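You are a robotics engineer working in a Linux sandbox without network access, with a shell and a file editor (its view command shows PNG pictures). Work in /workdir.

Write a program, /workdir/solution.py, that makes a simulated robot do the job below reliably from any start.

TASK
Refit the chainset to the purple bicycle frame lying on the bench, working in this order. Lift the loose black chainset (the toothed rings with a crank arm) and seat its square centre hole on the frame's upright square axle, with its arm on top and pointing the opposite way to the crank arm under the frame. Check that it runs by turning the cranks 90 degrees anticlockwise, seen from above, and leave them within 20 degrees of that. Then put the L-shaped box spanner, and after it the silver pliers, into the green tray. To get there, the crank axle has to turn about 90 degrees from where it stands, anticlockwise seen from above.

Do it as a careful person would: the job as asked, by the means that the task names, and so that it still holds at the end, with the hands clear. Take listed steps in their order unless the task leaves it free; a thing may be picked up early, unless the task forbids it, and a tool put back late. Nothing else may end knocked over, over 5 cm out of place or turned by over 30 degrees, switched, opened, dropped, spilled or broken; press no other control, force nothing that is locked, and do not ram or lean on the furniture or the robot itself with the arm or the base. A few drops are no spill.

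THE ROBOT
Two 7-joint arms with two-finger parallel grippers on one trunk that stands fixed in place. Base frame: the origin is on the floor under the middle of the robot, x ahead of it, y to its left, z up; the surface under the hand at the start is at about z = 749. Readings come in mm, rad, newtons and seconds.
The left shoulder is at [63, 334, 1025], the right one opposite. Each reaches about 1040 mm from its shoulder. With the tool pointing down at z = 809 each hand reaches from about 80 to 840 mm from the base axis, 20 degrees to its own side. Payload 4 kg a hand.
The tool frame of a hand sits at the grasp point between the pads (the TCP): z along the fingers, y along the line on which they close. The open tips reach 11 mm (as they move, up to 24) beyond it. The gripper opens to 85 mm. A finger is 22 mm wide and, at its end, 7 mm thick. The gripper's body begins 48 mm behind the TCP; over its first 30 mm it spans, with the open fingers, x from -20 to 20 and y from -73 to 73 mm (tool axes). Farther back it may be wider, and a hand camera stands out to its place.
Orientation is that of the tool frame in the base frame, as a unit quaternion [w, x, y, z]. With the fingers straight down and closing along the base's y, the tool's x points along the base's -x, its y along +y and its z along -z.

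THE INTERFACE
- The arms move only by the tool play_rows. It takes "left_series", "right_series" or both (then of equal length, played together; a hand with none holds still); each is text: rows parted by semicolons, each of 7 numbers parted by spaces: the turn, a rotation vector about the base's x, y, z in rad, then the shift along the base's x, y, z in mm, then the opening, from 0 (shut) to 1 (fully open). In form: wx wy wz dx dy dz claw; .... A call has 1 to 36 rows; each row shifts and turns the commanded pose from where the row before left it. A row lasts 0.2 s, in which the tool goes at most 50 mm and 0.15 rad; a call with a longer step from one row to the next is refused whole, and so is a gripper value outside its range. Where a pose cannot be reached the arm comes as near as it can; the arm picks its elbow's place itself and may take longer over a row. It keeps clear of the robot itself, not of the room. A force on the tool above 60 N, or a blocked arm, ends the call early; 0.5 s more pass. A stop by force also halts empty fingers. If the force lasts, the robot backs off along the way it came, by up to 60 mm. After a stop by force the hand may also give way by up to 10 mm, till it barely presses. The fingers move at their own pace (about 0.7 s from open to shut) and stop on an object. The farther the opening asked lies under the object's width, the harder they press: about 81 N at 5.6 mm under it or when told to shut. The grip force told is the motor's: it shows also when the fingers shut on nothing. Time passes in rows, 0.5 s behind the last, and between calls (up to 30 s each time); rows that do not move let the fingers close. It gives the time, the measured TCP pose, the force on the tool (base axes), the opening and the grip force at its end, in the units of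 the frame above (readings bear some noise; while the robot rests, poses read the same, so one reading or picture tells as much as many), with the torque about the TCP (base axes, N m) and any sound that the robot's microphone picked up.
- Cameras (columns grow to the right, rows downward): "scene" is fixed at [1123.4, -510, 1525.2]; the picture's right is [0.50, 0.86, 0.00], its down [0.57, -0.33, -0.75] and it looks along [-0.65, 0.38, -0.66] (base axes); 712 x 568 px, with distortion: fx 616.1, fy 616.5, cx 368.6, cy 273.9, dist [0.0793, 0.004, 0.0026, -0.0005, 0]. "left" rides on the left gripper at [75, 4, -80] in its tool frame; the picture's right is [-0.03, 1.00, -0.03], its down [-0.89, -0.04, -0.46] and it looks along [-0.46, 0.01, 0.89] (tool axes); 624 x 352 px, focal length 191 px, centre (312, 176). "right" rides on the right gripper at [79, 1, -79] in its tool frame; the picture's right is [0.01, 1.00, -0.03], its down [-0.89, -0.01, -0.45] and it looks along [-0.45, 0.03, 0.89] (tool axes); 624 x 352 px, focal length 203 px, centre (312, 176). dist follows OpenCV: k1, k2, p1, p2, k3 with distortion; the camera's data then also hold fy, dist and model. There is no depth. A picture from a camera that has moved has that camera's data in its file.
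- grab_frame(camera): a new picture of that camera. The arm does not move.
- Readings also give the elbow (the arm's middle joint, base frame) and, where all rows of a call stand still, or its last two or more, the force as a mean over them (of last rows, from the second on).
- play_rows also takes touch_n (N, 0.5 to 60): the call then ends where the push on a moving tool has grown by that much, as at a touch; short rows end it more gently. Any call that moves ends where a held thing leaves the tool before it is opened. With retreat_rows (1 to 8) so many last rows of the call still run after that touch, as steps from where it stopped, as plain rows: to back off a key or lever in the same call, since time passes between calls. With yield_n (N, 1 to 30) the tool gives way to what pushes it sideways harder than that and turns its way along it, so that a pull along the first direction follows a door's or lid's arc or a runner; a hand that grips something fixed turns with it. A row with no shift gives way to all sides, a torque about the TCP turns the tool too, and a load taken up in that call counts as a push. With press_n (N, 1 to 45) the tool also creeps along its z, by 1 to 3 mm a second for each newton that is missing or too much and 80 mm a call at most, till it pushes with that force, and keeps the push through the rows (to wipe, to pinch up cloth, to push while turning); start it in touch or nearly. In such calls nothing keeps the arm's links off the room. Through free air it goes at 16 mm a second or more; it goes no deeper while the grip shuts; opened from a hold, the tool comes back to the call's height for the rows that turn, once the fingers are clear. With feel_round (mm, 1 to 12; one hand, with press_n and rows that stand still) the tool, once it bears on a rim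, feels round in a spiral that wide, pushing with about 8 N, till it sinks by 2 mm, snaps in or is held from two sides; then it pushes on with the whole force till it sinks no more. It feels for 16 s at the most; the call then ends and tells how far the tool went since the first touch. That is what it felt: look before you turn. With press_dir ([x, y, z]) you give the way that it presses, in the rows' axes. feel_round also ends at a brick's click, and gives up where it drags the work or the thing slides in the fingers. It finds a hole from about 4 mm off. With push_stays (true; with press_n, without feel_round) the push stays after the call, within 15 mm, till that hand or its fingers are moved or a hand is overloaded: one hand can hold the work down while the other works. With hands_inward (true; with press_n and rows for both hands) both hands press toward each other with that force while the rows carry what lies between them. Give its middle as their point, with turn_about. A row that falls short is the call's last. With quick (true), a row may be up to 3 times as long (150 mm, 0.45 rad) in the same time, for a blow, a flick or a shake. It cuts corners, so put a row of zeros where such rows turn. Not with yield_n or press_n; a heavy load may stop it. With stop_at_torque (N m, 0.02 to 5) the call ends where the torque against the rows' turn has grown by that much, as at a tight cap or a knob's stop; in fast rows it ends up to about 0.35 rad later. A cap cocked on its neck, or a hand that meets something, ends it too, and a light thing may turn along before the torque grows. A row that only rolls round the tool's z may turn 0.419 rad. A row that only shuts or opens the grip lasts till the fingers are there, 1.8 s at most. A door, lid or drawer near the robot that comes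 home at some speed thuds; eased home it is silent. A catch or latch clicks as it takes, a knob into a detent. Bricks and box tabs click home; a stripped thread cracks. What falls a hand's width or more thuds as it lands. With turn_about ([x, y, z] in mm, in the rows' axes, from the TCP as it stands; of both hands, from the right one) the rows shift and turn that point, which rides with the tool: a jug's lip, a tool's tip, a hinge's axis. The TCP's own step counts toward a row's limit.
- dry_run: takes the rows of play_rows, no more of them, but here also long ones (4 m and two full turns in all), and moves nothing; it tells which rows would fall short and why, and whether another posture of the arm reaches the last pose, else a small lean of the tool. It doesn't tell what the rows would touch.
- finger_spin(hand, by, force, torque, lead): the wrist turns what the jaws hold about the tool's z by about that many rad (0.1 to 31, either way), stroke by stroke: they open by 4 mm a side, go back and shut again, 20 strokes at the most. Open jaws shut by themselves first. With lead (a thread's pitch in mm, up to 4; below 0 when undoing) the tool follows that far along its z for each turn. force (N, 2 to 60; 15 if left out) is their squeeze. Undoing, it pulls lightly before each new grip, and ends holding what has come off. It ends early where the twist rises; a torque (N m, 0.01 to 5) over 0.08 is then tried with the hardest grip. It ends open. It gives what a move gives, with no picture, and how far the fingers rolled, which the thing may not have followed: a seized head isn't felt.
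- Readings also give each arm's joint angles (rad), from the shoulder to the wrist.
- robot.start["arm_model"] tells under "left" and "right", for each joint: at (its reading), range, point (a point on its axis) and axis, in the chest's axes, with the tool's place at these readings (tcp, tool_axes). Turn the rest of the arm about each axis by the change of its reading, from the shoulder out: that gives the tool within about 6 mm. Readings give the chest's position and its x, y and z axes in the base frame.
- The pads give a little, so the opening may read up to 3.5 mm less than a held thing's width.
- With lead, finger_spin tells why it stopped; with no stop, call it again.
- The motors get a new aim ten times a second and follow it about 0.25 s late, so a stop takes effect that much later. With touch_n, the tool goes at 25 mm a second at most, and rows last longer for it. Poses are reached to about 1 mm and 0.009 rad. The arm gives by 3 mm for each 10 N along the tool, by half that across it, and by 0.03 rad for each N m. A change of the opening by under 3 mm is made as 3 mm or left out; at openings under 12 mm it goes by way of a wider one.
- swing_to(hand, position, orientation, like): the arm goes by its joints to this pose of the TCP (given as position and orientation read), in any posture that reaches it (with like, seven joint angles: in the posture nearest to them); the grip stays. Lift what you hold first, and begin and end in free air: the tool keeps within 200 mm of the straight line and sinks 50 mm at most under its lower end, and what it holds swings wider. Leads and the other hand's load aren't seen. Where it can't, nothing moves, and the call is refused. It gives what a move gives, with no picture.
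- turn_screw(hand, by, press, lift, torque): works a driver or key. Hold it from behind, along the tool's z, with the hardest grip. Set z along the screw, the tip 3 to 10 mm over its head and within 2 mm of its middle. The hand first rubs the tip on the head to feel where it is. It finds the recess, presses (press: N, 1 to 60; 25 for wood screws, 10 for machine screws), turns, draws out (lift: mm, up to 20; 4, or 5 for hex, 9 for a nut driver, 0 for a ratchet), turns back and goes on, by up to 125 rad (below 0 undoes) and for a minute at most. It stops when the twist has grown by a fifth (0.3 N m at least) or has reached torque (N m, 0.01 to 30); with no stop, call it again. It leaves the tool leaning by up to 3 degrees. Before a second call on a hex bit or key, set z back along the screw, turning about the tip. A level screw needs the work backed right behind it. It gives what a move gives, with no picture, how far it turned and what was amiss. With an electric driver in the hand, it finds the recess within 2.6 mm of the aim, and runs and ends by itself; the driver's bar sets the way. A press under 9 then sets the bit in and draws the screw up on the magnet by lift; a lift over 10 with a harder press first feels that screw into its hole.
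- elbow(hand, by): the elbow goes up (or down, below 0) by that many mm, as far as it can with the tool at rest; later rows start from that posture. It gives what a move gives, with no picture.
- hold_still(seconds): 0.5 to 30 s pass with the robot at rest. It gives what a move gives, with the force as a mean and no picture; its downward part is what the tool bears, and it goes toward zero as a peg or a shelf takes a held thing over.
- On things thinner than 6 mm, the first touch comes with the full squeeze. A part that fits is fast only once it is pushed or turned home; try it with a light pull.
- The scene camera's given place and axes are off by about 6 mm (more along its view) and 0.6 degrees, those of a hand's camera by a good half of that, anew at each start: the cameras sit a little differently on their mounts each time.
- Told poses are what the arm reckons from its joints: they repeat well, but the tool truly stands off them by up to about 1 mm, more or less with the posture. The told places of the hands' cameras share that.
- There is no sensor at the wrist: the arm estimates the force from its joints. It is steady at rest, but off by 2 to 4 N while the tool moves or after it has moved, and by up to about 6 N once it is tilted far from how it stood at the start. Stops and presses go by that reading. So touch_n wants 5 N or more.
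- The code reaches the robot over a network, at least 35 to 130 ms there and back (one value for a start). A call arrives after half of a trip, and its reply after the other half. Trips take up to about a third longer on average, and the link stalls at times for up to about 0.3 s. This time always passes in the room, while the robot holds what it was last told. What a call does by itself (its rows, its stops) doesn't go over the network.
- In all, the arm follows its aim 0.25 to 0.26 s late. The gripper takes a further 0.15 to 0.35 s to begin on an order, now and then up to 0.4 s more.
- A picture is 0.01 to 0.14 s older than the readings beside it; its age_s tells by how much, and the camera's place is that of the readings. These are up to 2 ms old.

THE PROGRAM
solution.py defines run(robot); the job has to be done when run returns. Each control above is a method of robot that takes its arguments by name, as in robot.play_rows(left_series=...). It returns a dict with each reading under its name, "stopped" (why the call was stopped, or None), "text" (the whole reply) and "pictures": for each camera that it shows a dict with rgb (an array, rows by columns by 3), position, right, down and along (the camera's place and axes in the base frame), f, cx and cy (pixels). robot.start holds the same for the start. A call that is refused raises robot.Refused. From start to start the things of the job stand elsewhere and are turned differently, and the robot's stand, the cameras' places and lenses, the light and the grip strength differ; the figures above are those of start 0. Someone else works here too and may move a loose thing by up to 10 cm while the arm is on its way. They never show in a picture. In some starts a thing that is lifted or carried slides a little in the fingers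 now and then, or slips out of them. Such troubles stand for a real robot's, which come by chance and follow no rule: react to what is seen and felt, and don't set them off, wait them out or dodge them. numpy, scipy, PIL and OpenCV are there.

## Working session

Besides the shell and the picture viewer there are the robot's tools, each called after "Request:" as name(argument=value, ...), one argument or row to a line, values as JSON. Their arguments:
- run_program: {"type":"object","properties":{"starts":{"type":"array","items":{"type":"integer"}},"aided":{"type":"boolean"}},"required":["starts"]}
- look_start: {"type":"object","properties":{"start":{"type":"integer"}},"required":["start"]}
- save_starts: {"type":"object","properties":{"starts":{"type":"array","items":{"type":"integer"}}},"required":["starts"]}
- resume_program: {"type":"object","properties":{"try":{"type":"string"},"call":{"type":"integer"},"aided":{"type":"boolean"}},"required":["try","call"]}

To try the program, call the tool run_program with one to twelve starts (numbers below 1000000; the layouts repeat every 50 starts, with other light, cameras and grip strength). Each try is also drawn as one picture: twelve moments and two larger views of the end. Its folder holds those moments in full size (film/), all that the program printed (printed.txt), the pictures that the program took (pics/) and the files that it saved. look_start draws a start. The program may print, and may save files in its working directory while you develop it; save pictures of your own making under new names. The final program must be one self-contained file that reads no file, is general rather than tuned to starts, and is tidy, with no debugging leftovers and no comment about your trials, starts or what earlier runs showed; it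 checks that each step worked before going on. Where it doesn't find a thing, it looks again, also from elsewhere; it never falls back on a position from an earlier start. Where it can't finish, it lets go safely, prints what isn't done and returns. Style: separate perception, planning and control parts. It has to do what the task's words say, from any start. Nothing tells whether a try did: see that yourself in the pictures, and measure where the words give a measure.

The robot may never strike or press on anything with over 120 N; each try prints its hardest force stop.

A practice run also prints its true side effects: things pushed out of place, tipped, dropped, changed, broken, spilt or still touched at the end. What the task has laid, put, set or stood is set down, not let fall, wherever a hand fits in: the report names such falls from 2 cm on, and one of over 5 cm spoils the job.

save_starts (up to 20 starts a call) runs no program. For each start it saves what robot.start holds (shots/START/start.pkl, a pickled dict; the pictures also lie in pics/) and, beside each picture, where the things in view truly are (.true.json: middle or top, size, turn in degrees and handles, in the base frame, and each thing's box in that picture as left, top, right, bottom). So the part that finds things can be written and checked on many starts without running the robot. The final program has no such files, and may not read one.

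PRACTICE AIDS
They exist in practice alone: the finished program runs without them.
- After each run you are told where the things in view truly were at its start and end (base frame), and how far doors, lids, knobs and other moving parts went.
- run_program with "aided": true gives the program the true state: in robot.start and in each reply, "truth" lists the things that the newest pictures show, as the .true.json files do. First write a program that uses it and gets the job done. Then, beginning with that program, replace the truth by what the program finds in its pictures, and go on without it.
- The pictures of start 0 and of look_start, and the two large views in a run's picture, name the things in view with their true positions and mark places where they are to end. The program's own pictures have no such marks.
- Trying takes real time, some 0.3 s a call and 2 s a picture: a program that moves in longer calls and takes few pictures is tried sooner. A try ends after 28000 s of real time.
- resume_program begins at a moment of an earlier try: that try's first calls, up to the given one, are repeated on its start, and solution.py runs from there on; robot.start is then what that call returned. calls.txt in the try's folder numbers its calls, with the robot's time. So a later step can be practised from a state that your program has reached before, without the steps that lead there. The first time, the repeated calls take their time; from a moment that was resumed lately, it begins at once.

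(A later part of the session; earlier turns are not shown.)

Request:
run_program(
  starts=[50,51,53,56,59,63,66,72],
  aided=true,
)

```text
start 50: the program ran to its end; ended at 382 s after 177 calls; force stops 0; side effects: box spanner on the floor; picture: runs/023_start50/film.png
truly, at the start (base frame, mm): crank axle middle [691.0, 46.0, 816.0], turned to 0.3 degrees (shut 0.0, open 360.0); box spanner middle [356.0, -220.0, 762.0], turned -94.0 degrees; tool tray middle [400.0, 300.0, 769.0], turned 100.0 degrees; pliers middle [551.0, -436.0, 754.0], turned 141.0 degrees; crank bolt middle [512.0, 17.0, 761.0], turned -86.0 degrees; chainset middle [628.0, -167.0, 823.0], turned -75.0 degrees; pliers handle middle [549.0, -444.0, 754.0], turned to -0.0 degrees (shut -6.0, open 32.0); duct tape middle [646.0, -235.0, 773.0], turned -75.0 degrees; swing arm middle [697.0, 328.0, 852.0], turned to -0.0 degrees (shut 0.0, open 4.0)
truly, at the end (base frame, mm): crank axle middle [731.0, 90.0, 816.0], turned to 94.2 degrees (shut 0.0, open 360.0); tool tray middle [400.0, 300.0, 769.0], turned 100.0 degrees; pliers middle [551.0, -436.0, 754.0], turned 141.0 degrees; derailleur cage middle [484.0, 580.0, 875.0], turned to -0.0 degrees (shut 0.0, open 70.0); pedal middle [525.0, -699.0, 760.0], turned 0.0 degrees; pliers handle middle [549.0, -444.0, 754.0], turned to -0.0 degrees (shut -6.0, open 32.0); spare pedal middle [368.0, -665.0, 760.0], turned -1.0 degrees; swing arm middle [697.0, 328.0, 852.0], turned to -0.0 degrees (shut 0.0, open 4.0); pedal platform middle [526.0, -754.0, 760.0], turned to 0.0 degrees (shut 0.0, open 360.0); spare pedal platform middle [367.0, -721.0, 760.0], turned to 0.0 degrees (shut 0.0, open 360.0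)
truly, parts that move: crank axle turns from 0 (shut) to 360 (open) degrees: 0.3 at the start, 0.3 to 94.3 on the way, 94.2 at the end; pliers handle turns from -6 (shut) to 32 (open) degrees: -0 at the start, -0 to -0 on the way, -0 at the end; swing arm turns from 0 (shut) to 4 (open) degrees: -0 at the start, -0 to -0 on the way, -0 at the end; pedal platform turns from 0 (shut) to 360 (open) degrees: 0 at the start, 0 to 0 on the way, 0 at the end; spare pedal platform turns from 0 (shut) to 360 (open) degrees: 0 at the start, 0 to 0 on the way, 0 at the end; derailleur cage turns from 0 (shut) to 70 (open) degrees: -0 at the start, -0 to -0 on the way, -0 at the end; ninth length of chain turns from -100 (shut) to 100 (open) degrees: -0 at the start, -0 to -0 on the way, -0 at the end; tenth length of chain turns from -100 (shut) to 100 (open) degrees: -0 at the start, -0 to -0 on the way, -0 at the end
Done: getting the arms ready
Done: seating the chainset
Done: turning the cranks
Setback: the left arm stopped: FORCED S row 21/30
Setback: the box spanner is nowhere to be seen
Setback: the box spanner is nowhere to be seen
Setback: the box spanner is nowhere to be seen
Setback: the box spanner is nowhere to be seen
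Setback: the box spanner is nowhere to be seen
NOT done: putting the box spanner into the tray
NOT done: putting the pliers into the tray

start 51: the program ran to its end; ended at 325 s after 162 calls; force stops 0; side effects: none; picture: runs/023_start51/film.png
truly, at the start (base frame, mm): crank axle middle [707.0, 142.0, 825.0], turned to 4.4 degrees (shut 0.0, open 360.0); box spanner middle [379.0, -151.0, 770.0], turned -92.0 degrees; tool tray middle [428.0, 519.0, 778.0], turned -74.0 degrees; pliers middle [395.0, -386.0, 763.0], turned 134.0 degrees; crank bolt middle [511.0, 91.0, 769.0], turned -93.0 degrees; chainset middle [637.0, -63.0, 831.0], turned -83.0 degrees; duct tape middle [631.0, -132.0, 782.0], turned -89.0 degrees; pliers handle middle [392.0, -394.0, 763.0], turned to -0.0 degrees (shut -6.0, open 32.0); swing arm middle [701.0, 424.0, 861.0], turned to -0.0 degrees (shut 0.0, open 4.0)
truly, at the end (base frame, mm): crank axle middle [742.0, 188.0, 825.0], turned to 96.2 degrees (shut 0.0, open 360.0); box spanner middle [421.0, 510.0, 774.0], turned -74.0 degrees; tool tray middle [428.0, 519.0, 778.0], turned -74.0 degrees; pliers middle [463.0, 488.0, 767.0], turned -167.0 degrees; derailleur cage middle [479.0, 668.0, 884.0], turned to -0.0 degrees (shut 0.0, open 70.0); swing arm middle [701.0, 424.0, 861.0], turned to -0.0 degrees (shut 0.0, open 4.0); pedal middle [498.0, -550.0, 769.0], turned -2.0 degrees; pedal platform middle [496.0, -606.0, 769.0], turned to 0.0 degrees (shut 0.0, open 360.0); pliers handle middle [462.0, 495.0, 766.0], turned to -6.0 degrees (shut -6.0, open 32.0); spare pedal middle [415.0, -560.0, 769.0], turned 4.0 degrees; spare pedal platform middle [419.0, -616.0, 769.0], turned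 to 0.0 degrees (shut 0.0, open 360.0); grease brush middle [627.0, -677.0, 764.0], turned -33.0 degrees; rack bolt middle [487.0, -768.0, 766.0], turned -122.0 degrees; rack bolt middle [526.0, -788.0, 766.0], turned -110.0 degrees
truly, parts that move: crank axle turns from 0 (shut) to 360 (open) degrees: 4.4 at the start, 4.4 to 96.2 on the way, 96.2 at the end; pliers handle turns from -6 (shut) to 32 (open) degrees: -0 at the start, -6 to -0 on the way, -6 at the end; swing arm turns from 0 (shut) to 4 (open) degrees: -0 at the start, -0 to -0 on the way, -0 at the end; pedal platform turns from 0 (shut) to 360 (open) degrees: 0 at the start, 0 to 0 on the way, 0 at the end; spare pedal platform turns from 0 (shut) to 360 (open) degrees: 0 at the start, 0 to 0 on the way, 0 at the end; eighth length of chain turns from -100 (shut) to 100 (open) degrees: 0 at the start, 0 to 0 on the way, 0 at the end; sixth length of chain turns from -100 (shut) to 100 (open) degrees: -0 at the start, -0 to -0 on the way, -0 at the end; ninth length of chain turns from -100 (shut) to 100 (open) degrees: -0 at the start, -0 to -0 on the way, -0 at the end
Done: getting the arms ready
Done: seating the chainset
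Done: turning the cranks
Setback: the left arm stopped: FORCED S row 14/27
Done: putting the box spanner into the tray
Setback: the right arm stopped: FORCED Pright row 9/13
Setback: the fingers shut to 0 mm, which does not fit the thing
Setback: the left arm stopped: FORCED Pleft row 13/30
Done: putting the pliers into the tray

start 53: the program ran to its end; ended at 291 s after 135 calls; force stops 0; side effects: none; picture: runs/023_start53/film.png
truly, at the start (base frame, mm): crank axle middle [742.0, 58.0, 810.0], turned to 4.5 degrees (shut 0.0, open 360.0); box spanner middle [407.0, -226.0, 755.0], turned -94.0 degrees; tool tray middle [504.0, 176.0, 762.0], turned -168.0 degrees; pliers middle [595.0, -471.0, 747.0], turned -80.0 degrees; crank bolt middle [539.0, 1.0, 754.0], turned -93.0 degrees; chainset middle [687.0, -150.0, 816.0], turned -94.0 degrees; duct tape middle [682.0, -220.0, 766.0], turned -94.0 degrees; pliers handle middle [602.0, -466.0, 748.0], turned to -0.0 degrees (shut -6.0, open 32.0)
truly, at the end (base frame, mm): crank axle middle [779.0, 104.0, 809.0], turned to 98.2 degrees (shut 0.0, open 360.0); box spanner middle [478.0, 218.0, 759.0], turned -180.0 degrees; tool tray middle [504.0, 176.0, 762.0], turned -168.0 degrees; pliers middle [467.0, 143.0, 751.0], turned -76.0 degrees; derailleur cage middle [529.0, 590.0, 868.0], turned to -0.0 degrees (shut 0.0, open 70.0); pedal middle [489.0, -673.0, 753.0], turned 11.0 degrees; spare pedal middle [419.0, -643.0, 753.0], turned -42.0 degrees; pedal platform middle [500.0, -728.0, 753.0], turned to 0.0 degrees (shut 0.0, open 360.0); spare pedal platform middle [382.0, -684.0, 753.0], turned to 0.0 degrees (shut 0.0, open 360.0); swing arm middle [744.0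, 339.0, 845.0], turned to -0.0 degrees (shut 0.0, open 4.0)
truly, parts that move: crank axle turns from 0 (shut) to 360 (open) degrees: 4.5 at the start, 4.5 to 98.2 on the way, 98.2 at the end; pliers handle turns from -6 (shut) to 32 (open) degrees: -0 at the start, -6 to -0 on the way, -6 at the end; pedal platform turns from 0 (shut) to 360 (open) degrees: 0 at the start, 0 to 0 on the way, 0 at the end; spare pedal platform turns from 0 (shut) to 360 (open) degrees: 0 at the start, 0 to 0 on the way, 0 at the end; swing arm turns from 0 (shut) to 4 (open) degrees: -0 at the start, -0 to -0 on the way, -0 at the end; derailleur cage turns from 0 (shut) to 70 (open) degrees: -0 at the start, -0 to -0 on the way, -0 at the end; ninth length of chain turns from -100 (shut) to 100 (open) degrees: -0 at the start, -0 to -0 on the way, -0 at the end; tenth length of chain turns from -100 (shut) to 100 (open) degrees: -0 at the start, -0 to -0 on the way, -0 at the end
Done: getting the arms ready
Done: seating the chainset
Done: turning the cranks
Setback: the right arm stopped: FORCED S row 7/21
Done: putting the box spanner into the tray
Setback: the right arm stopped: FORCED Pright row 8/28
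Done: putting the pliers into the tray

start 56: the program ran to its end; ended at 421 s after 216 calls; force stops 0; side effects: none; picture: runs/023_start56/film.png
truly, at the start (base frame, mm): crank axle middle [703.0, 100.0, 829.0], turned to 4.5 degrees (shut 0.0, open 360.0); box spanner middle [366.0, -180.0, 772.0], turned -93.0 degrees; tool tray middle [600.0, 267.0, 779.0], turned -134.0 degrees; pliers middle [502.0, -356.0, 764.0], turned 122.0 degrees; crank bolt middle [516.0, 42.0, 771.0], turned -90.0 degrees
truly, at the end (base frame, mm): crank axle middle [739.0, 146.0, 829.0], turned to 98.9 degrees (shut 0.0, open 360.0); box spanner middle [564.0, 248.0, 776.0], turned 42.0 degrees; tool tray middle [601.0, 266.0, 779.0], turned -134.0 degrees; pliers middle [527.0, 278.0, 776.0], turned 142.0 degrees; derailleur cage middle [495.0, 634.0, 891.0], turned to -0.0 degrees (shut 0.0, open 70.0); pedal middle [482.0, -572.0, 770.0], turned -28.0 degrees; pedal platform middle [456.0, -621.0, 770.0], turned to 0.0 degrees (shut 0.0, open 360.0); swing arm middle [707.0, 382.0, 866.0], turned to -0.0 degrees (shut 0.0, open 4.0); spare pedal middle [395.0, -638.0, 770.0], turned -4.0 degrees; spare pedal platform middle [391.0, -693.0, 770.0], turned to 0.0 degrees (shut 0.0, open 360.0); grease brush middle [631.0, -701.0, 765.0], turned -109.0 degrees
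truly, parts that move: crank axle turns from 0 (shut) to 360 (open) degrees: 4.5 at the start, 4.5 to 98.9 on the way, 98.9 at the end; pedal platform turns from 0 (shut) to 360 (open) degrees: 0 at the start, 0 to 0 on the way, 0 at the end; spare pedal platform turns from 0 (shut) to 360 (open) degrees: 0 at the start, 0 to 0 on the way, 0 at the end; pliers handle turns from -6 (shut) to 32 (open) degrees: -0 at the start, -6 to 9.4 on the way, 9.4 at the end; swing arm turns from 0 (shut) to 4 (open) degrees: -0 at the start, -0 to -0 on the way, -0 at the end; derailleur cage turns from 0 (shut) to 70 (open) degrees: -0 at the start, -0 to -0 on the way, -0 at the end; ninth length of chain turns from -100 (shut) to 100 (open) degrees: -0 at the start, -0 to -0 on the way, -0 at the end; tenth length of chain turns from -100 (shut) to 100 (open) degrees: -0 at the start, -0 to -0 on the way, -0 at the end
Done: getting the arms ready
Setback: the right arm stopped: stopped in row 6 (right hand): the held thing left the tool; the commanded pose is now the measured one
Done: seating the chainset
Done: turning the cranks
Setback: the box spanner is no longer where it was seen
Setback: the left arm stopped: FORCED S row 9/36
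Done: putting the box spanner into the tray
Setback: the right arm stopped: FORCED Pright row 10/24
Setback: the left arm stopped: FORCED Pleft row 5/27
Done: putting the pliers into the tray

start 59: the program ran to its end; ended at 391 s after 178 calls; force stops 0; side effects: box spanner on the floor; box spanner was dropped, not set down; box spanner was let fall 75 cm into its place; picture: runs/023_start59/film.png
truly, at the start (base frame, mm): crank axle middle [650.0, -7.0, 815.0], turned to 4.4 degrees (shut 0.0, open 360.0); box spanner middle [286.0, -252.0, 760.0], turned -99.0 degrees; tool tray middle [470.0, 205.0, 767.0], turned 150.0 degrees; pliers middle [341.0, -563.0, 752.0], turned 45.0 degrees; chainset middle [558.0, -200.0, 821.0], turned -94.0 degrees; duct tape middle [547.0, -266.0, 771.0], turned -98.0 degrees; crank bolt middle [444.0, -47.0, 759.0], turned -90.0 degrees; pliers handle middle [332.0, -560.0, 753.0], turned to -0.0 degrees (shut -6.0, open 32.0)
truly, at the end (base frame, mm): crank axle middle [692.0, 35.0, 815.0], turned to 95.5 degrees (shut 0.0, open 360.0); tool tray middle [470.0, 205.0, 767.0], turned 150.0 degrees; pliers middle [341.0, -563.0, 752.0], turned 45.0 degrees; derailleur cage middle [499.0, 548.0, 873.0], turned to -0.0 degrees (shut 0.0, open 70.0); pliers handle middle [332.0, -560.0, 753.0], turned to -0.0 degrees (shut -6.0, open 32.0); pedal middle [340.0, -660.0, 758.0], turned 22.0 degrees; bearing cone middle [662.0, -646.0, 754.0], turned 56.0 degrees; pedal platform middle [361.0, -711.0, 758.0], turned to 0.0 degrees (shut 0.0, open 360.0)
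truly, parts that move: crank axle turns from 0 (shut) to 360 (open) degrees: 4.4 at the start, 3.9 to 95.5 on the way, 95.5 at the end; pliers handle turns from -6 (shut) to 32 (open) degrees: -0 at the start, -0 to -0 on the way, -0 at the end; pedal platform turns from 0 (shut) to 360 (open) degrees: 0 at the start, 0 to 0 on the way, 0 at the end; swing arm turns from 0 (shut) to 4 (open) degrees: -0 at the start, -0 to -0 on the way, -0 at the end; derailleur cage turns from 0 (shut) to 70 (open) degrees: -0 at the start, -0 to -0 on the way, -0 at the end; ninth length of chain turns from -100 (shut) to 100 (open) degrees: -0 at the start, -0 to -0 on the way, -0 at the end; tenth length of chain turns from -100 (shut) to 100 (open) degrees: -0 at the start, -0 to -0 on the way, -0 at the end; eighth length of chain turns from -100 (shut) to 100 (open) degrees: 0 at the start, 0 to 0 on the way, 0 at the end
Done: getting the arms ready
Done: seating the chainset
Done: turning the cranks
Setback: the left arm stopped: FORCED S row 7/23
Setback: the box spanner is nowhere to be seen
Setback: the box spanner is nowhere to be seen
Setback: the box spanner is nowhere to be seen
Setback: the box spanner is nowhere to be seen
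Setback: the box spanner is nowhere to be seen
NOT done: putting the box spanner into the tray
NOT done: putting the pliers into the tray

start 63: the program ran to its end; ended at 234 s after 114 calls; force stops 0; side effects: box spanner was dropped, not set down; pliers was dropped, not set down; box spanner was let fall 8 cm into its place; pliers was let fall 9 cm into its place; picture: runs/023_start63/film.png
truly, at the start (base frame, mm): crank axle middle [667.0, -49.0, 814.0], turned to 4.5 degrees (shut 0.0, open 360.0); box spanner middle [299.0, -288.0, 759.0], turned -100.0 degrees; tool tray middle [356.0, 48.0, 766.0], turned -99.0 degrees; pliers middle [439.0, -524.0, 751.0], turned -71.0 degrees; chainset middle [567.0, -258.0, 820.0], turned -99.0 degrees; duct tape middle [557.0, -324.0, 770.0], turned -95.0 degrees; pliers handle middle [445.0, -517.0, 751.0], turned to -0.0 degrees (shut -6.0, open 32.0); crank bolt middle [459.0, -80.0, 758.0], turned -92.0 degrees
truly, at the end (base frame, mm): crank axle middle [709.0, -9.0, 813.0], turned to 96.5 degrees (shut 0.0, open 360.0); box spanner middle [361.0, 56.0, 763.0], turned 65.0 degrees; tool tray middle [355.0, 48.0, 766.0], turned -99.0 degrees; pliers middle [362.0, -34.0, 755.0], turned 142.0 degrees; derailleur cage middle [522.0, 506.0, 872.0], turned to -0.0 degrees (shut 0.0, open 70.0); bearing cone middle [643.0, -707.0, 752.0], turned -53.0 degrees
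truly, parts that move: crank axle turns from 0 (shut) to 360 (open) degrees: 4.5 at the start, 4.5 to 96.5 on the way, 96.5 at the end; pliers handle turns from -6 (shut) to 32 (open) degrees: -0 at the start, -6 to -0 on the way, -6 at the end; swing arm turns from 0 (shut) to 4 (open) degrees: -0 at the start, -0 to -0 on the way, -0 at the end; derailleur cage turns from 0 (shut) to 70 (open) degrees: -0 at the start, -0 to -0 on the way, -0 at the end; ninth length of chain turns from -100 (shut) to 100 (open) degrees: -0 at the start, -0 to -0 on the way, -0 at the end; tenth length of chain turns from -100 (shut) to 100 (open) degrees: -0 at the start, -0 to -0 on the way, -0 at the end; eighth length of chain turns from -100 (shut) to 100 (open) degrees: 0 at the start, 0 to 0 on the way, 0 at the end; eleventh length of chain turns from -100 (shut) to 100 (open) degrees: 0 at the start, 0 to 0 on the way, 0 at the end
Done: getting the arms ready
Done: seating the chainset
Done: turning the cranks
Setback: the left arm stopped: FORCED S row 25/28
Done: putting the box spanner into the tray
Setback: the right arm stopped: FORCED Pright row 20/36
Setback: the left arm stopped: FORCED Pleft row 10/19
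Done: putting the pliers into the tray

start 66: the program ran to its end; ended at 444 s after 209 calls; force stops 0; side effects: none; picture: runs/023_start66/film.png
truly, at the start (base frame, mm): crank axle middle [687.0, 73.0, 824.0], turned to -0.1 degrees (shut 0.0, open 360.0); box spanner middle [340.0, -194.0, 769.0], turned -96.0 degrees; tool tray middle [536.0, 273.0, 776.0], turned -17.0 degrees; pliers middle [412.0, -502.0, 761.0], turned 27.0 degrees; crank bolt middle [494.0, 18.0, 768.0], turned -87.0 degrees; chainset middle [602.0, -173.0, 830.0], turned -78.0 degrees; swing arm middle [705.0, 354.0, 859.0], turned to -0.0 degrees (shut 0.0, open 4.0)
truly, at the end (base frame, mm): crank axle middle [728.0, 115.0, 823.0], turned to 94.4 degrees (shut 0.0, open 360.0); box spanner middle [519.0, 274.0, 773.0], turned 164.0 degrees; tool tray middle [538.0, 277.0, 776.0], turned -17.0 degrees; pliers middle [498.0, 325.0, 765.0], turned 70.0 degrees; pedal middle [423.0, -684.0, 767.0], turned 53.0 degrees; swing arm middle [705.0, 354.0, 859.0], turned to -0.0 degrees (shut 0.0, open 4.0); pedal platform middle [468.0, -717.0, 767.0], turned to 0.0 degrees (shut 0.0, open 360.0); spare pedal middle [362.0, -683.0, 767.0], turned -2.0 degrees; grease brush middle [621.0, -696.0, 762.0], turned -71.0 degrees; spare pedal platform middle [361.0, -738.0, 767.0], turned to 0.0 degrees (shut 0.0, open 360.0)
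truly, parts that move: crank axle turns from 0 (shut) to 360 (open) degrees: -0.1 at the start, -0.1 to 94.4 on the way, 94.4 at the end; swing arm turns from 0 (shut) to 4 (open) degrees: -0 at the start, -0 to -0 on the way, -0 at the end; pliers handle turns from -6 (shut) to 32 (open) degrees: -0 at the start, -6 to -0 on the way, -6 at the end; pedal platform turns from 0 (shut) to 360 (open) degrees: 0 at the start, 0 to 0 on the way, 0 at the end; spare pedal platform turns from 0 (shut) to 360 (open) degrees: 0 at the start, 0 to 0 on the way, 0 at the end; ninth length of chain turns from -100 (shut) to 100 (open) degrees: -0 at the start, -0 to -0 on the way, -0 at the end; tenth length of chain turns from -100 (shut) to 100 (open) degrees: -0 at the start, -0 to -0 on the way, -0 at the end; eighth length of chain turns from -100 (shut) to 100 (open) degrees: 0 at the start, 0 to 0 on the way, 0 at the end
Done: getting the arms ready
Done: seating the chainset
Done: turning the cranks
Setback: the left arm stopped: FORCED S row 20/25
Setback: the right arm stopped: stopped in row 4 (right hand): the held thing left the tool; the commanded pose is now the measured one
Done: putting the box spanner into the tray
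Setback: the right arm stopped: FORCED Pright row 4/14
Setback: the left arm stopped: FORCED Pleft row 4/26
Done: putting the pliers into the tray

start 72: the program ran to its end; ended at 384 s after 177 calls; force stops 0; side effects: box spanner on the floor; picture: runs/023_start72/film.png
truly, at the start (base frame, mm): crank axle middle [733.0, 101.0, 812.0], turned to 4.4 degrees (shut 0.0, open 360.0); box spanner middle [406.0, -187.0, 757.0], turned -92.0 degrees; tool tray middle [541.0, 180.0, 765.0], turned -178.0 degrees; pliers middle [568.0, -433.0, 750.0], turned 58.0 degrees; chainset middle [646.0, -124.0, 818.0], turned -101.0 degrees; crank bolt middle [549.0, 51.0, 756.0], turned -84.0 degrees; duct tape middle [643.0, -187.0, 769.0], turned -99.0 degrees
truly, at the end (base frame, mm): crank axle middle [769.0, 146.0, 812.0], turned to 96.2 degrees (shut 0.0, open 360.0); tool tray middle [541.0, 180.0, 765.0], turned -178.0 degrees; pliers middle [568.0, -433.0, 750.0], turned 58.0 degrees; spare pedal middle [449.0, -655.0, 756.0], turned -2.0 degrees; pedal middle [595.0, -670.0, 756.0], turned -46.0 degrees; swing arm middle [732.0, 383.0, 848.0], turned to -0.0 degrees (shut 0.0, open 4.0); pliers handle middle [559.0, -432.0, 750.0], turned to -0.0 degrees (shut -6.0, open 32.0); pedal platform middle [555.0, -708.0, 756.0], turned to 0.0 degrees (shut 0.0, open 360.0); spare pedal platform middle [447.0, -711.0, 756.0], turned to 0.0 degrees (shut 0.0, open 360.0)
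truly, parts that move: crank axle turns from 0 (shut) to 360 (open) degrees: 4.4 at the start, 4.4 to 96.2 on the way, 96.2 at the end; pliers handle turns from -6 (shut) to 32 (open) degrees: -0 at the start, -0 to -0 on the way, -0 at the end; pedal platform turns from 0 (shut) to 360 (open) degrees: 0 at the start, 0 to 0 on the way, 0 at the end; spare pedal platform turns from 0 (shut) to 360 (open) degrees: 0 at the start, 0 to 0 on the way, 0 at the end; swing arm turns from 0 (shut) to 4 (open) degrees: -0 at the start, -0 to -0 on the way, -0 at the end; eighth length of chain turns from -100 (shut) to 100 (open) degrees: 0 at the start, 0 to 0 on the way, 0 at the end; ninth length of chain turns from -100 (shut) to 100 (open) degrees: -0 at the start, -0 to -0 on the way, -0 at the end; twelfth length of chain turns from -100 (shut) to 100 (open) degrees: 0 at the start, 0 to 0 on the way, 0 at the end
Done: getting the arms ready
Done: seating the chainset
Done: turning the cranks
Setback: the right arm stopped: FORCED S row 5/17
Setback: the box spanner is nowhere to be seen
Setback: the box spanner is nowhere to be seen
Setback: the box spanner is nowhere to be seen
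Setback: the box spanner is nowhere to be seen
Setback: the box spanner is nowhere to be seen
NOT done: putting the box spanner into the tray
NOT done: putting the pliers into the tray
```

```bash
cd /workdir && ls && wc -l src/*.py && cat mk.sh lg.sh drop.py
```

```text
arm.py
base.py
chk.py
dimfit.py
drop.py
e1.py
e2.py
e3.py
e4.py
e5.py
ed.py
geo.py
inhand.py
lay.py
lg.sh
mk.sh
mont.py
off.py
pics
res.py
runs
rv.py
shots
solution.py
src
start0
sv.py
t1.py
t10.py
t11.py
t12.py
t2.py
t3.py
t4.py
t5.py
t6.py
t7.py
t8.py
t9.py
tt.py
v
   94 src/a_geometry.py
  238 src/b_shapes.py
  348 src/c_perception.py
  248 src/d_planning.py
  153 src/e_control.py
  420 src/f_job.py
   55 src/z_dev.py
 1556 total
#!/bin/bash
cd /workdir
python - "$1" <<'P'
import glob,sys
parts=[open(f).read().strip('\n') for f in sorted(glob.glob('src/[a-f]_*.py'))]
s='\n\n\n'.join(parts)+'\n'
if sys.argv[1]!='final': s+=open('src/z_dev.py').read()
open('solution.py','w').write(s)
P
python -c "import solution" && wc -l solution.py
#!/bin/bash
# lg.sh run start [from to]
sed -n "${3:-1},${4:-\$}p" runs/0*$1_start$2/log.txt | grep -v 'grab_frame\|plan_tray' | sed 's/ q\[[^]]*\]//; s/play_ //; s/stopped in row/stop/; s/(\(left\|right\) hand): //' | cut -c1-140

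# ---- practice harness: let go mid-carry once for each kind of carry
import random as _rd
_play=Hand.play;_grasp=Hand.grasp;_S={'armed':None,'count':Counter()}
def _g(s,expected,gap,widths,lift):
    _grasp(s,expected,gap,widths,lift)
    kind='C' if widths[0]>30 else ('S' if not any('Done: putting the box' in l for l in _LOG) else 'P'+s.side)
    _S['count'][kind]+=1
    _S['armed']=kind if _S['count'][kind]==1 and kind[0] in _KINDS else None
def _p(s,steps,**o):
    if _S['armed'] and len(steps)>8:
        kind,_S['armed']=_S['armed'],None
        r=_rd.Random(repr(_REC[0][3]['left_position'])+kind+repr(_REC[0][3]['pictures']['scene']['position'])).randint(4,len(steps)-3)
        op=(s.opening+10)/85
        rows=[" ".join(f"{v:.5f}" for v in (*st,0 if i<r else op)) for i,st in enumerate(list(steps[:r+4])+[STILL])][:36]
        s.readings.update(s.robot.play_rows(**{s.side+'_series':'; '.join(rows)}))
        _play(s,[STILL]*2)
        return f'FORCED {kind} row {r}/{len(steps)}'
    return _play(s,steps,**o)
Hand.grasp=_g;Hand.play=_p
TRIES=6
```

```bash
cd /workdir && cat src/f_job.py
```

```text
# ======================================================================================
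# The job
# ======================================================================================

TRIES = 12
QUARTER_TURN = 92.0
CARRY_LOW, CARRY_HIGH = 115.0, 290.0
HANDOVER_COST = 40.0
ENGAGED = HUB_DEPTH - 9.0


def station(side, x, y, z, heading, tilt):
    return side, Pose([x, y, z], tool_axes(heading, tilt))


# Where the hands wait, and the places from which they look for things.
REST = dict([station("left", 500, 560, 1150, 0, 0), station("right", 500, -560, 1150, 0, 0)])
REST_POSTURE = (-0.45, 0.45, 0.0, 1.0, 0.0, 1.7, 0.45)
FRAME_STATIONS = [station("left", 600, 240, 1130, -90, 27), station("left", 620, 100, 1120, -40, 27),
                  station("left", 620, 300, 1120, 0, 27)]
CHAINSET_STATIONS = [station("left", 570, -60, 1100, -75, 27), station("left", 560, 40, 1130, -20, 20),
                     station("right", 600, -300, 1120, 0, 20), station("right", 480, -250, 1120, 0, 0)]
TRAY_STATIONS = [("left", REST["left"]), station("left", 540, 280, 1150, 0, 0),
                 station("left", 450, 200, 1150, -70, 0), station("left", 450, 450, 1150, 80, 0)]
TOOL_STATIONS = [("right", REST["right"]), station("left", 500, 150, 1120, 0, 0),
                 station("right", 450, -250, 1060, 0, 0), station("right", 620, -400, 1080, 0, 20),
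                 station("right", 400, -600, 1060, -90, 0), station("right", 450, -100, 1080, 90, 0),
                 station("left", 420, 420, 1080, 90, 0), station("left", 620, 100, 1120, -20, 20)]


class Job:
    """The steps of the task, and what is known so far about where things are."""

    def __init__(self, robot):
        readings = dict(robot.start)
        self.hands = {side: Hand(robot, side, readings) for side in SHOULDERS}
        self.bench = BENCH_GUESS
        self.frame = self.seat = self.cranks = self.tray = None
        self.first_yaw = None
        self.found, self.stowed = {}, {}
        self.holds_blocked = Counter()

    # ---- Getting about

    def obstacles(self):
        parts = [np.empty((0, 4))]
        if self.frame:
            parts.append(placed(FRAME_BODY, self.frame))
        if self.seat:
            parts.append(placed(LOWER_CRANK_BODY, (self.cranks or self.seat) @ HALF_TURN))
        if self.cranks:
            parts.append(placed(CHAINSET_BODY, self.cranks))
        return np.vstack(parts)

    def travel(self, hand, goal, body=None):
        """Take a hand to a pose round the obstacles, once the other one is out of its way."""
        for other in self.hands.values():
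            if other is not hand and goal is not REST[hand.side]:
                self.travel(other, REST[other.side])
                self.straighten(other)
        if goal is REST[hand.side] and hand.pose.is_near(goal, 8, 3):
            return
        heights = [CARRY_HIGH] if body is None and not hand.pose.is_near(goal, 150, 180) else [CARRY_LOW, CARRY_HIGH]
        route = plan_route(hand.side, hand.pose, goal, HAND_BODY if body is None else body,
                           self.obstacles(), self.bench + np.array(heights))
        if route is None:
            raise Setback("there is no clear way for the hand")
        hand.move(*route, pace=45.0 if body is None else 30.0)

    def search(self, name, stations, see, enough=0.0):
        """Look from one station after another until the thing is seen well enough."""
        def look_from(side, pose):
            self.travel(self.hands[side], pose)
            return see(self.hands[side].look())

        sighting = best_of(filter(None, itertools.starmap(look_from, stations)), enough)
        if not sighting:
            raise Setback(f"the {name} is nowhere to be seen")
        return sighting

    def put_back(self, hand):
        """Set the load down where it came from or, failing that, on whatever lies below."""
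        above = hand.taken_from.shifted(40 * UP)
        try:
            hand.move(*[drawn_in(hand.side, pose.at_height(self.bench + CARRY_HIGH))
                        for pose in (hand.pose, above)], above, pace=25.0)
            hand.touch_down(hand.taken_from, 12)
        except Setback:
            if hand.is_holding:
                hand.touch_down(hand.pose.at_height(self.bench + 25), 12)

    def let_go(self):
        """Put back whatever is held, and lift the open hands clear."""
        for hand in self.hands.values():
            with contextlib.suppress(Setback):
                hand.set_gap(hand.gap)
                if hand.is_holding and hand.taken_from:
                    self.put_back(hand)
            with contextlib.suppress(Setback):
                if hand.gap < FULLY_OPEN:
                    hand.release()
            with contextlib.suppress(Setback):
                self.straighten(hand)

    def straighten(self, hand):
        """Swing a contorted arm back to its resting posture, from well above everything."""
        if hand.is_contorted:
            with contextlib.suppress(Setback):
                hand.rise(max(self.bench + CARRY_HIGH + 40 - hand.pose.p[2], 0.0))
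            if hand.pose.p[2] > self.bench + CARRY_HIGH - 20:
                hand.swing(REST[hand.side], REST_POSTURE)

    def get_ready(self):
        for side in ("right", "left"):
            self.hands[side].unwind()
        self.hands["right"].swing(REST["right"], REST_POSTURE)

    def withdraw(self):
        for side, hand in self.hands.items():
            self.travel(hand, REST[side])

    # ---- The chainset

    def measure_axle(self, hand, axes):
        """Find the axle with the hand held as it will be for seating, and true up the camera."""
        heading, views = bearing(axes[:, 0]), []
        for pose in axle_viewpoints(hand.side, Pose(self.frame.p, axes)):
            self.travel(hand, pose)
            views.append(hand.look())
        axle = see_axle(views, self.frame)
        if not axle:
            self.frame = None
            raise Setback("the axle is not where the frame was seen")

        # An error in the camera's place turns with the hand, while the axle stays put.
        first = refine(views[-1:], AXLE, axle.pose, (0, 1), (2, 1.5))
        self.move_seat(first @ HALF_TURN)
        for angle in (90, -90, 60, -60, 45, -45):
            if reaches(hand.side, turned_about(hand.pose, first.p, angle)):
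                upright = drawn_in(hand.side, Pose(first.p + 80 * UP, tool_axes(heading + angle / 2, 25)))
                hand.move(upright, turned_about(hand.pose, first.p, angle))
                second = locate([hand.look()], AXLE, first, (20, 20), 0.7, [0], (0, 1), 1)
                _note("second", angle, second)
                if credible(second, 0.45):
                    shift = np.linalg.pinv(about_z(-angle) - np.eye(3)) @ (second.pose.p - first.p)
                    hand.true_up(shift)
                    self.move_seat(second.pose.shifted(shift) @ HALF_TURN)
                hand.move(upright)
                break
        if self.first_yaw is None:
            self.first_yaw = self.seat.yaw

    def move_seat(self, seat):
        self.seat, self.frame = seat, Pose(seat.p, self.frame.R)
        self.bench = seat.p[2] - AXLE_HEIGHT

    def choose_hub_grip(self, poses, carried):
        choice = plan_hub_grip(poses, placed(FRAME_BODY, self.frame), carried)
        if choice is None:
            raise Setback("the chainset is out of reach")
        return self.hands[choice[0]], choice[1]

    def sight_hub(self, hand, grip, chainset):
        """Take a last look from just above the hub."""
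        self.travel(hand, chainset.shifted(45 * UP) @ grip)
        seen = see_chainset_closely(hand.look(), CHAINSET_SEATED if self.cranks else CHAINSET_NEAR, chainset)
        if not seen or not seen.pose.is_near(chainset, 35, 20) or not reaches(hand.side, seen.pose @ grip):
            raise Setback("the chainset is no longer where it was seen")
        return seen.pose

    def grasp_hub(self, hand, grip, chainset):
        hand.move(chainset.shifted(30 * UP) @ grip)
        hand.grasp(chainset @ grip, HUB_WIDTH + 17, (HUB_WIDTH - 3, HUB_WIDTH + 3), HUB_GRIP_LIFT)

    def grasp_on_axle(self, poses):
        """Take hold of the chainset where it sits on the axle, whose place trues up the camera."""
        hand, grip = self.choose_hub_grip(poses, carried=False)
        chainset = self.sight_hub(hand, grip, self.cranks)
        if not hand.camera_error.any():
            hand.true_up(self.seat.p - chainset.p)
            chainset = Pose(self.seat.p, chainset.R)
        self.move_seat(Pose(chainset.p, self.seat.R).at_height(self.seat.p[2]))
        self.cranks = Pose(self.seat.p, about_z(chainset.yaw))
        self.grasp_hub(hand, grip, self.cranks.at_height(chainset.p[2]))
        return hand, grip

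    def held_chainset(self, hand, grip, model):
        """Where the chainset in the hand is, by the camera."""
        seen = hand.is_holding and see_chainset_closely(hand.look(), model, hand.pose @ grip.inverse())
        if not seen:
            raise Setback("the chainset is no longer in the fingers as it was taken")
        return seen.pose

    def is_on_axle(self, chainset, proud, aside=6.0):
        offset = chainset.p - self.seat.p
        return np.hypot(*offset[:2]) < aside and -aside < offset[2] < proud and chainset.slope < 6

    def lift_chainset(self, chainset):
        """Measure the axle, take the chainset by its hub and bring it over the axle."""
        seat = self.seat or self.frame @ Pose([0, 0, 0], about_z(88))
        hand, grip = self.choose_hub_grip([chainset, seat], carried=True)
        self.measure_axle(hand, (seat @ grip).R)
        if not self.seat.is_near(seat, 60, 12):
            raise Setback("the axle stands so that the chainset needs another grip")
        chainset = self.sight_hub(hand, grip, chainset)
        self.grasp_hub(hand, grip, chainset)
        hand.taken_from = hand.pose

        # The height that the fingers have felt is truer than the one that the camera gave.
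        rise = (hand.pose.p - (chainset @ grip).p) * UP
        hand.true_up(rise)
        self.move_seat(self.seat.shifted(rise))

        above = self.seat.shifted(62 * UP) @ grip
        lifted = hand.pose.shifted(40 * UP)
        clear = lifted.shifted(plan_sidestep(chainset.shifted(40 * UP), placed(FRAME_BODY, self.frame)))
        hand.move(hand.pose.shifted(10 * UP), lifted, clear,
                  drawn_in(hand.side, clear.at_height(max(above.p[2], clear.p[2]))), above, pace=25.0)
        return hand, grip

    def lower_onto_axle(self, hand, grip):
        """Line the hole up with the axle by eye and slide it down; returns the grip as it is now."""
        for attempt in range(3):
            for height in (58, 48, 40):
                hand.move(self.seat.shifted(height * UP) @ grip, pace=12.0)
                grip = self.held_chainset(hand, grip, CHAINSET_NEAR).inverse() @ hand.pose
            hand.follow(interpolate(hand.side, [hand.pose, self.seat.shifted(36 * UP) @ grip], 12.0))
            hand.touch_down(self.seat.shifted(2 * UP) @ grip, 8, beyond=8)
            if attempt and not self.is_on_axle(hand.pose @ grip.inverse(), ENGAGED):
                hand.press_down(15, 2, feel_round=4)
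            if self.is_on_axle(hand.pose @ grip.inverse(), ENGAGED):
                self.cranks, hand.taken_from = self.seat, None
                return grip
            lifted = hand.pose.at_height((self.seat.shifted(58 * UP) @ grip).p[2])
            if hand.follow(interpolate(hand.side, [hand.pose, lifted], 4.0), touch_n=32):
                hand.taken_from = None
                raise Setback("the chainset is caught on the axle")
        raise Setback("the chainset does not go down onto the axle")

    def press_home(self, hand, grip):
        for _ in range(2):
            hand.press_down(44, 3)
            hand.press_down(6, 2)
            if "snap" in hand.sounds:
                break
        chainset = self.held_chainset(hand, grip, CHAINSET_SEATED)
        _note("seated", hand.sounds, chainset.p - self.seat.p)
        if not self.is_on_axle(chainset, 4):
            raise Setback("the chainset is not home on the axle")
        self.cranks = Pose(self.seat.p, about_z(chainset.yaw))
        hand.release()

    def fit_chainset(self):
        self.frame = self.frame or self.search("frame", FRAME_STATIONS, see_frame).pose
        chainset = self.search("chainset", CHAINSET_STATIONS, lambda view: see_chainset(view, self.bench), 0.75).pose
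        if self.seat and self.is_on_axle(chainset, HUB_DEPTH, aside=20):
            self.cranks = Pose(self.seat.p, about_z(chainset.yaw))
            self.press_home(*self.grasp_on_axle([self.cranks]))
        else:
            self.cranks = None
            hand, grip = self.lift_chainset(chainset)
            self.press_home(hand, self.lower_onto_axle(hand, grip))

    def turn_cranks(self):
        def arc(pose):
            angle = wrap(self.first_yaw + QUARTER_TURN - self.cranks.yaw)
            return [turned_about(pose, self.seat.p, part * angle) for part in np.linspace(0, 1, 25)]

        hand, _ = self.grasp_on_axle(arc(self.cranks)[::8])
        start = hand.pose
        hand.follow(arc(start))
        self.cranks = turned_about(self.cranks, self.seat.p, wrap(hand.pose.yaw - start.yaw))
        hand.release()
        seen = see_chainset_closely(hand.look(), CHAINSET_SEATED, self.cranks)
        if not seen or not self.is_on_axle(seen.pose, 8, aside=20):
            raise Setback("the chainset is not seen on the axle after the turn")
        self.cranks = Pose(self.seat.p, about_z(seen.pose.yaw))
        _note("turned", wrap(self.cranks.yaw - self.first_yaw), seen.pose.p - self.seat.p)
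        if abs(wrap(self.cranks.yaw - self.first_yaw - QUARTER_TURN)) > 8:
            raise Setback("the cranks did not follow the hand all the way")

    # ---- The tools

    def find_tray(self):
        """Find the tray, and measure its place from nearly straight above."""
        def see(view):
            return see_tray(view.behind(self.obstacles(), 8), self.bench)

        x, y, _ = (self.tray or self.search("tray", TRAY_STATIONS, see).pose).p
        above = station("left", np.clip(x, 420, 540), np.clip(y + 60, 0, 560), 1130, 0, 0)
        self.tray = self.search("tray", [above, *TRAY_STATIONS], see).pose

    def hold(self, tool):
        return tool.holds[self.holds_blocked[tool.name] % len(tool.holds)]

    def neighbours(self, tool):
        """Where the other tool lies in the tray or, if it isn't there yet, where it may go."""
        other = SILVER_PLIERS if tool is BOX_SPANNER else BOX_SPANNER
        if other.name in self.stowed:
            return [(0.0, placed(self.stowed[other.name], self.tray))]
        return places_to_keep_free(other, self.tray, self.obstacles())

    def plan_transfer(self, tool, pose, load):
        """Choose the hand, the grip and the place; no place means that the other hand takes over."""
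        obstacles, neighbours = self.obstacles(), self.neighbours(tool)
        picks = possible_picks(self.hold(tool), pose, obstacles)
        if not picks:
            raise Setback(f"no hand can get at the {tool.name}")
        options = []
        for side, grip in itertools.product(SHOULDERS, tool_grips(self.hold(tool))):
            cost, place = plan_tray_place(side, load, grip, self.tray, obstacles, neighbours)
            options += [(cost + pick_cost, side, grip, place) for pick_cost, picker, pick in picks
                        if picker == side and pick.is_near(grip, 1, 1)]
            options += [(cost + pick_cost + HANDOVER_COST, picker, pick, None)
                        for pick_cost, picker, pick in picks if picker != side]
        if not cheapest_first(options):
            raise Setback("no hand can get into the tray")
        return cheapest_first(options)[0][1:]

    def plan_handover(self, load, hand, grip):
        """Look for a bare patch of bench that both hands reach."""
        on_bench = np.array([pose.at_height(self.bench).p for pose in (self.frame, self.tray, *self.found.values())])
        middle = on_bench[1:].mean(axis=0)
        self.travel(hand, drawn_in(hand.side, Pose(middle + [50, 0, 330], tool_axes(0))))
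        clutter = see_clutter(hand.look(), middle)
        place = plan_handover_place(hand.side, grip, load, on_bench, clutter, self.obstacles())
        if place is None:
            raise Setback("there is no bare place that both hands reach")
        return place

    def grasp_tool(self, tool, sighting, hand, grip):
        width = max(width_at(model, grip.p[0]) for model in (sighting.shape, tool.shapes[0]))
        hand.move(sighting.pose.shifted(45 * UP) @ grip)
        try:
            hand.grasp(sighting.pose @ grip, min(width + 26, FULLY_OPEN), (6, width + 17), 3.5)
        except Obstructed:
            self.holds_blocked[tool.name] += 1
            raise
        hand.taken_from = hand.pose

    def take_tool(self, tool, sighting, hand, grip):
        """Take a last look from just above the tool, follow it if it has been moved, and grasp it."""
        for _ in range(3):
            if not reaches_down_to(hand.side, sighting.pose @ grip):
                break
            self.travel(hand, sighting.pose.shifted(60 * UP) @ grip)
            expected, sighting = sighting, see_tool_closely(hand.look(scale=0.5), tool, sighting.pose)
            if not sighting:
                break
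            if sighting.pose.is_near(expected.pose, 25, 12):
                self.grasp_tool(tool, sighting, hand, grip)
                return
        raise Setback(f"the {tool.name} is no longer where it was seen")

    def lay_down(self, hand, grip, place):
        touched = hand.touch_down(place @ grip, 8)
        if not touched or hand.pose.p[2] > (place @ grip).p[2] + TRAY_HEIGHT - 8:
            raise Setback("the tool did not come down where it should")
        hand.release()

    def transfer(self, tool, sighting):
        """Move a tool into the tray, or to where the other hand can; returns how it lies there."""
        load = tool_body(tool.squeezed or sighting.shape)
        side, grip, place = self.plan_transfer(tool, sighting.pose, load)
        hand, into_tray = self.hands[side], place is not None
        place = place or self.plan_handover(load, hand, grip)
        self.take_tool(tool, sighting, hand, grip)
        self.travel(hand, place.shifted(HOVER * UP) @ grip, loaded_hand(load, grip))
        if into_tray:
            tray = see_tray_closely(hand.look(), self.tray)
            if not tray or not tray.pose.is_near(self.tray, 20, 6):
                raise Setback("the tray is no longer where it was seen")
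            place, self.tray = tray.pose @ self.tray.inverse() @ place, tray.pose
        hand.move(place.shifted(55 * UP) @ grip, pace=20.0)
        self.lay_down(hand, grip, place)
        return see_tool_closely(hand.look(scale=0.5), on_green(tool) if into_tray else tool, place)

    def stow(self, tool):
        def see(view):
            seen = see_tool(view, tool, self.bench)
            if seen and possible_picks(self.hold(tool), seen.pose, self.obstacles()):
                return seen
            return see_tool_in_tray(view, tool, self.tray)

        self.find_tray()
        sighting = None
        for _ in range(4):
            sighting = sighting or self.search(tool.name, TOOL_STATIONS, see)
            if lies_in(self.tray, sighting):
                self.stowed[tool.name] = placed(tool_body(sighting.shape), self.tray.inverse() @ sighting.pose)
                return
            self.found.setdefault(tool.name, sighting.pose)
            sighting = self.transfer(tool, sighting)
        raise Setback(f"the {tool.name} does not stay in the tray")

    # ---- The whole

    def carry_out(self, step):
        for _ in range(TRIES):
            try:
                step()
                return True
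            except Setback as setback:
                print(f"Setback: {setback}")
                self.let_go()
        return False


def run(robot):
    job = Job(robot)
    steps = [("getting the arms ready", job.get_ready),
             ("seating the chainset", job.fit_chainset),
             ("turning the cranks", job.turn_cranks),
             ("putting the box spanner into the tray", lambda: job.stow(BOX_SPANNER)),
             ("putting the pliers into the tray", lambda: job.stow(SILVER_PLIERS))]
    while steps and job.carry_out(steps[0][1]):
        print(f"Done: {steps.pop(0)[0]}")
    for name, _ in steps:
        print(f"NOT done: {name}")
    job.carry_out(job.withdraw)
```

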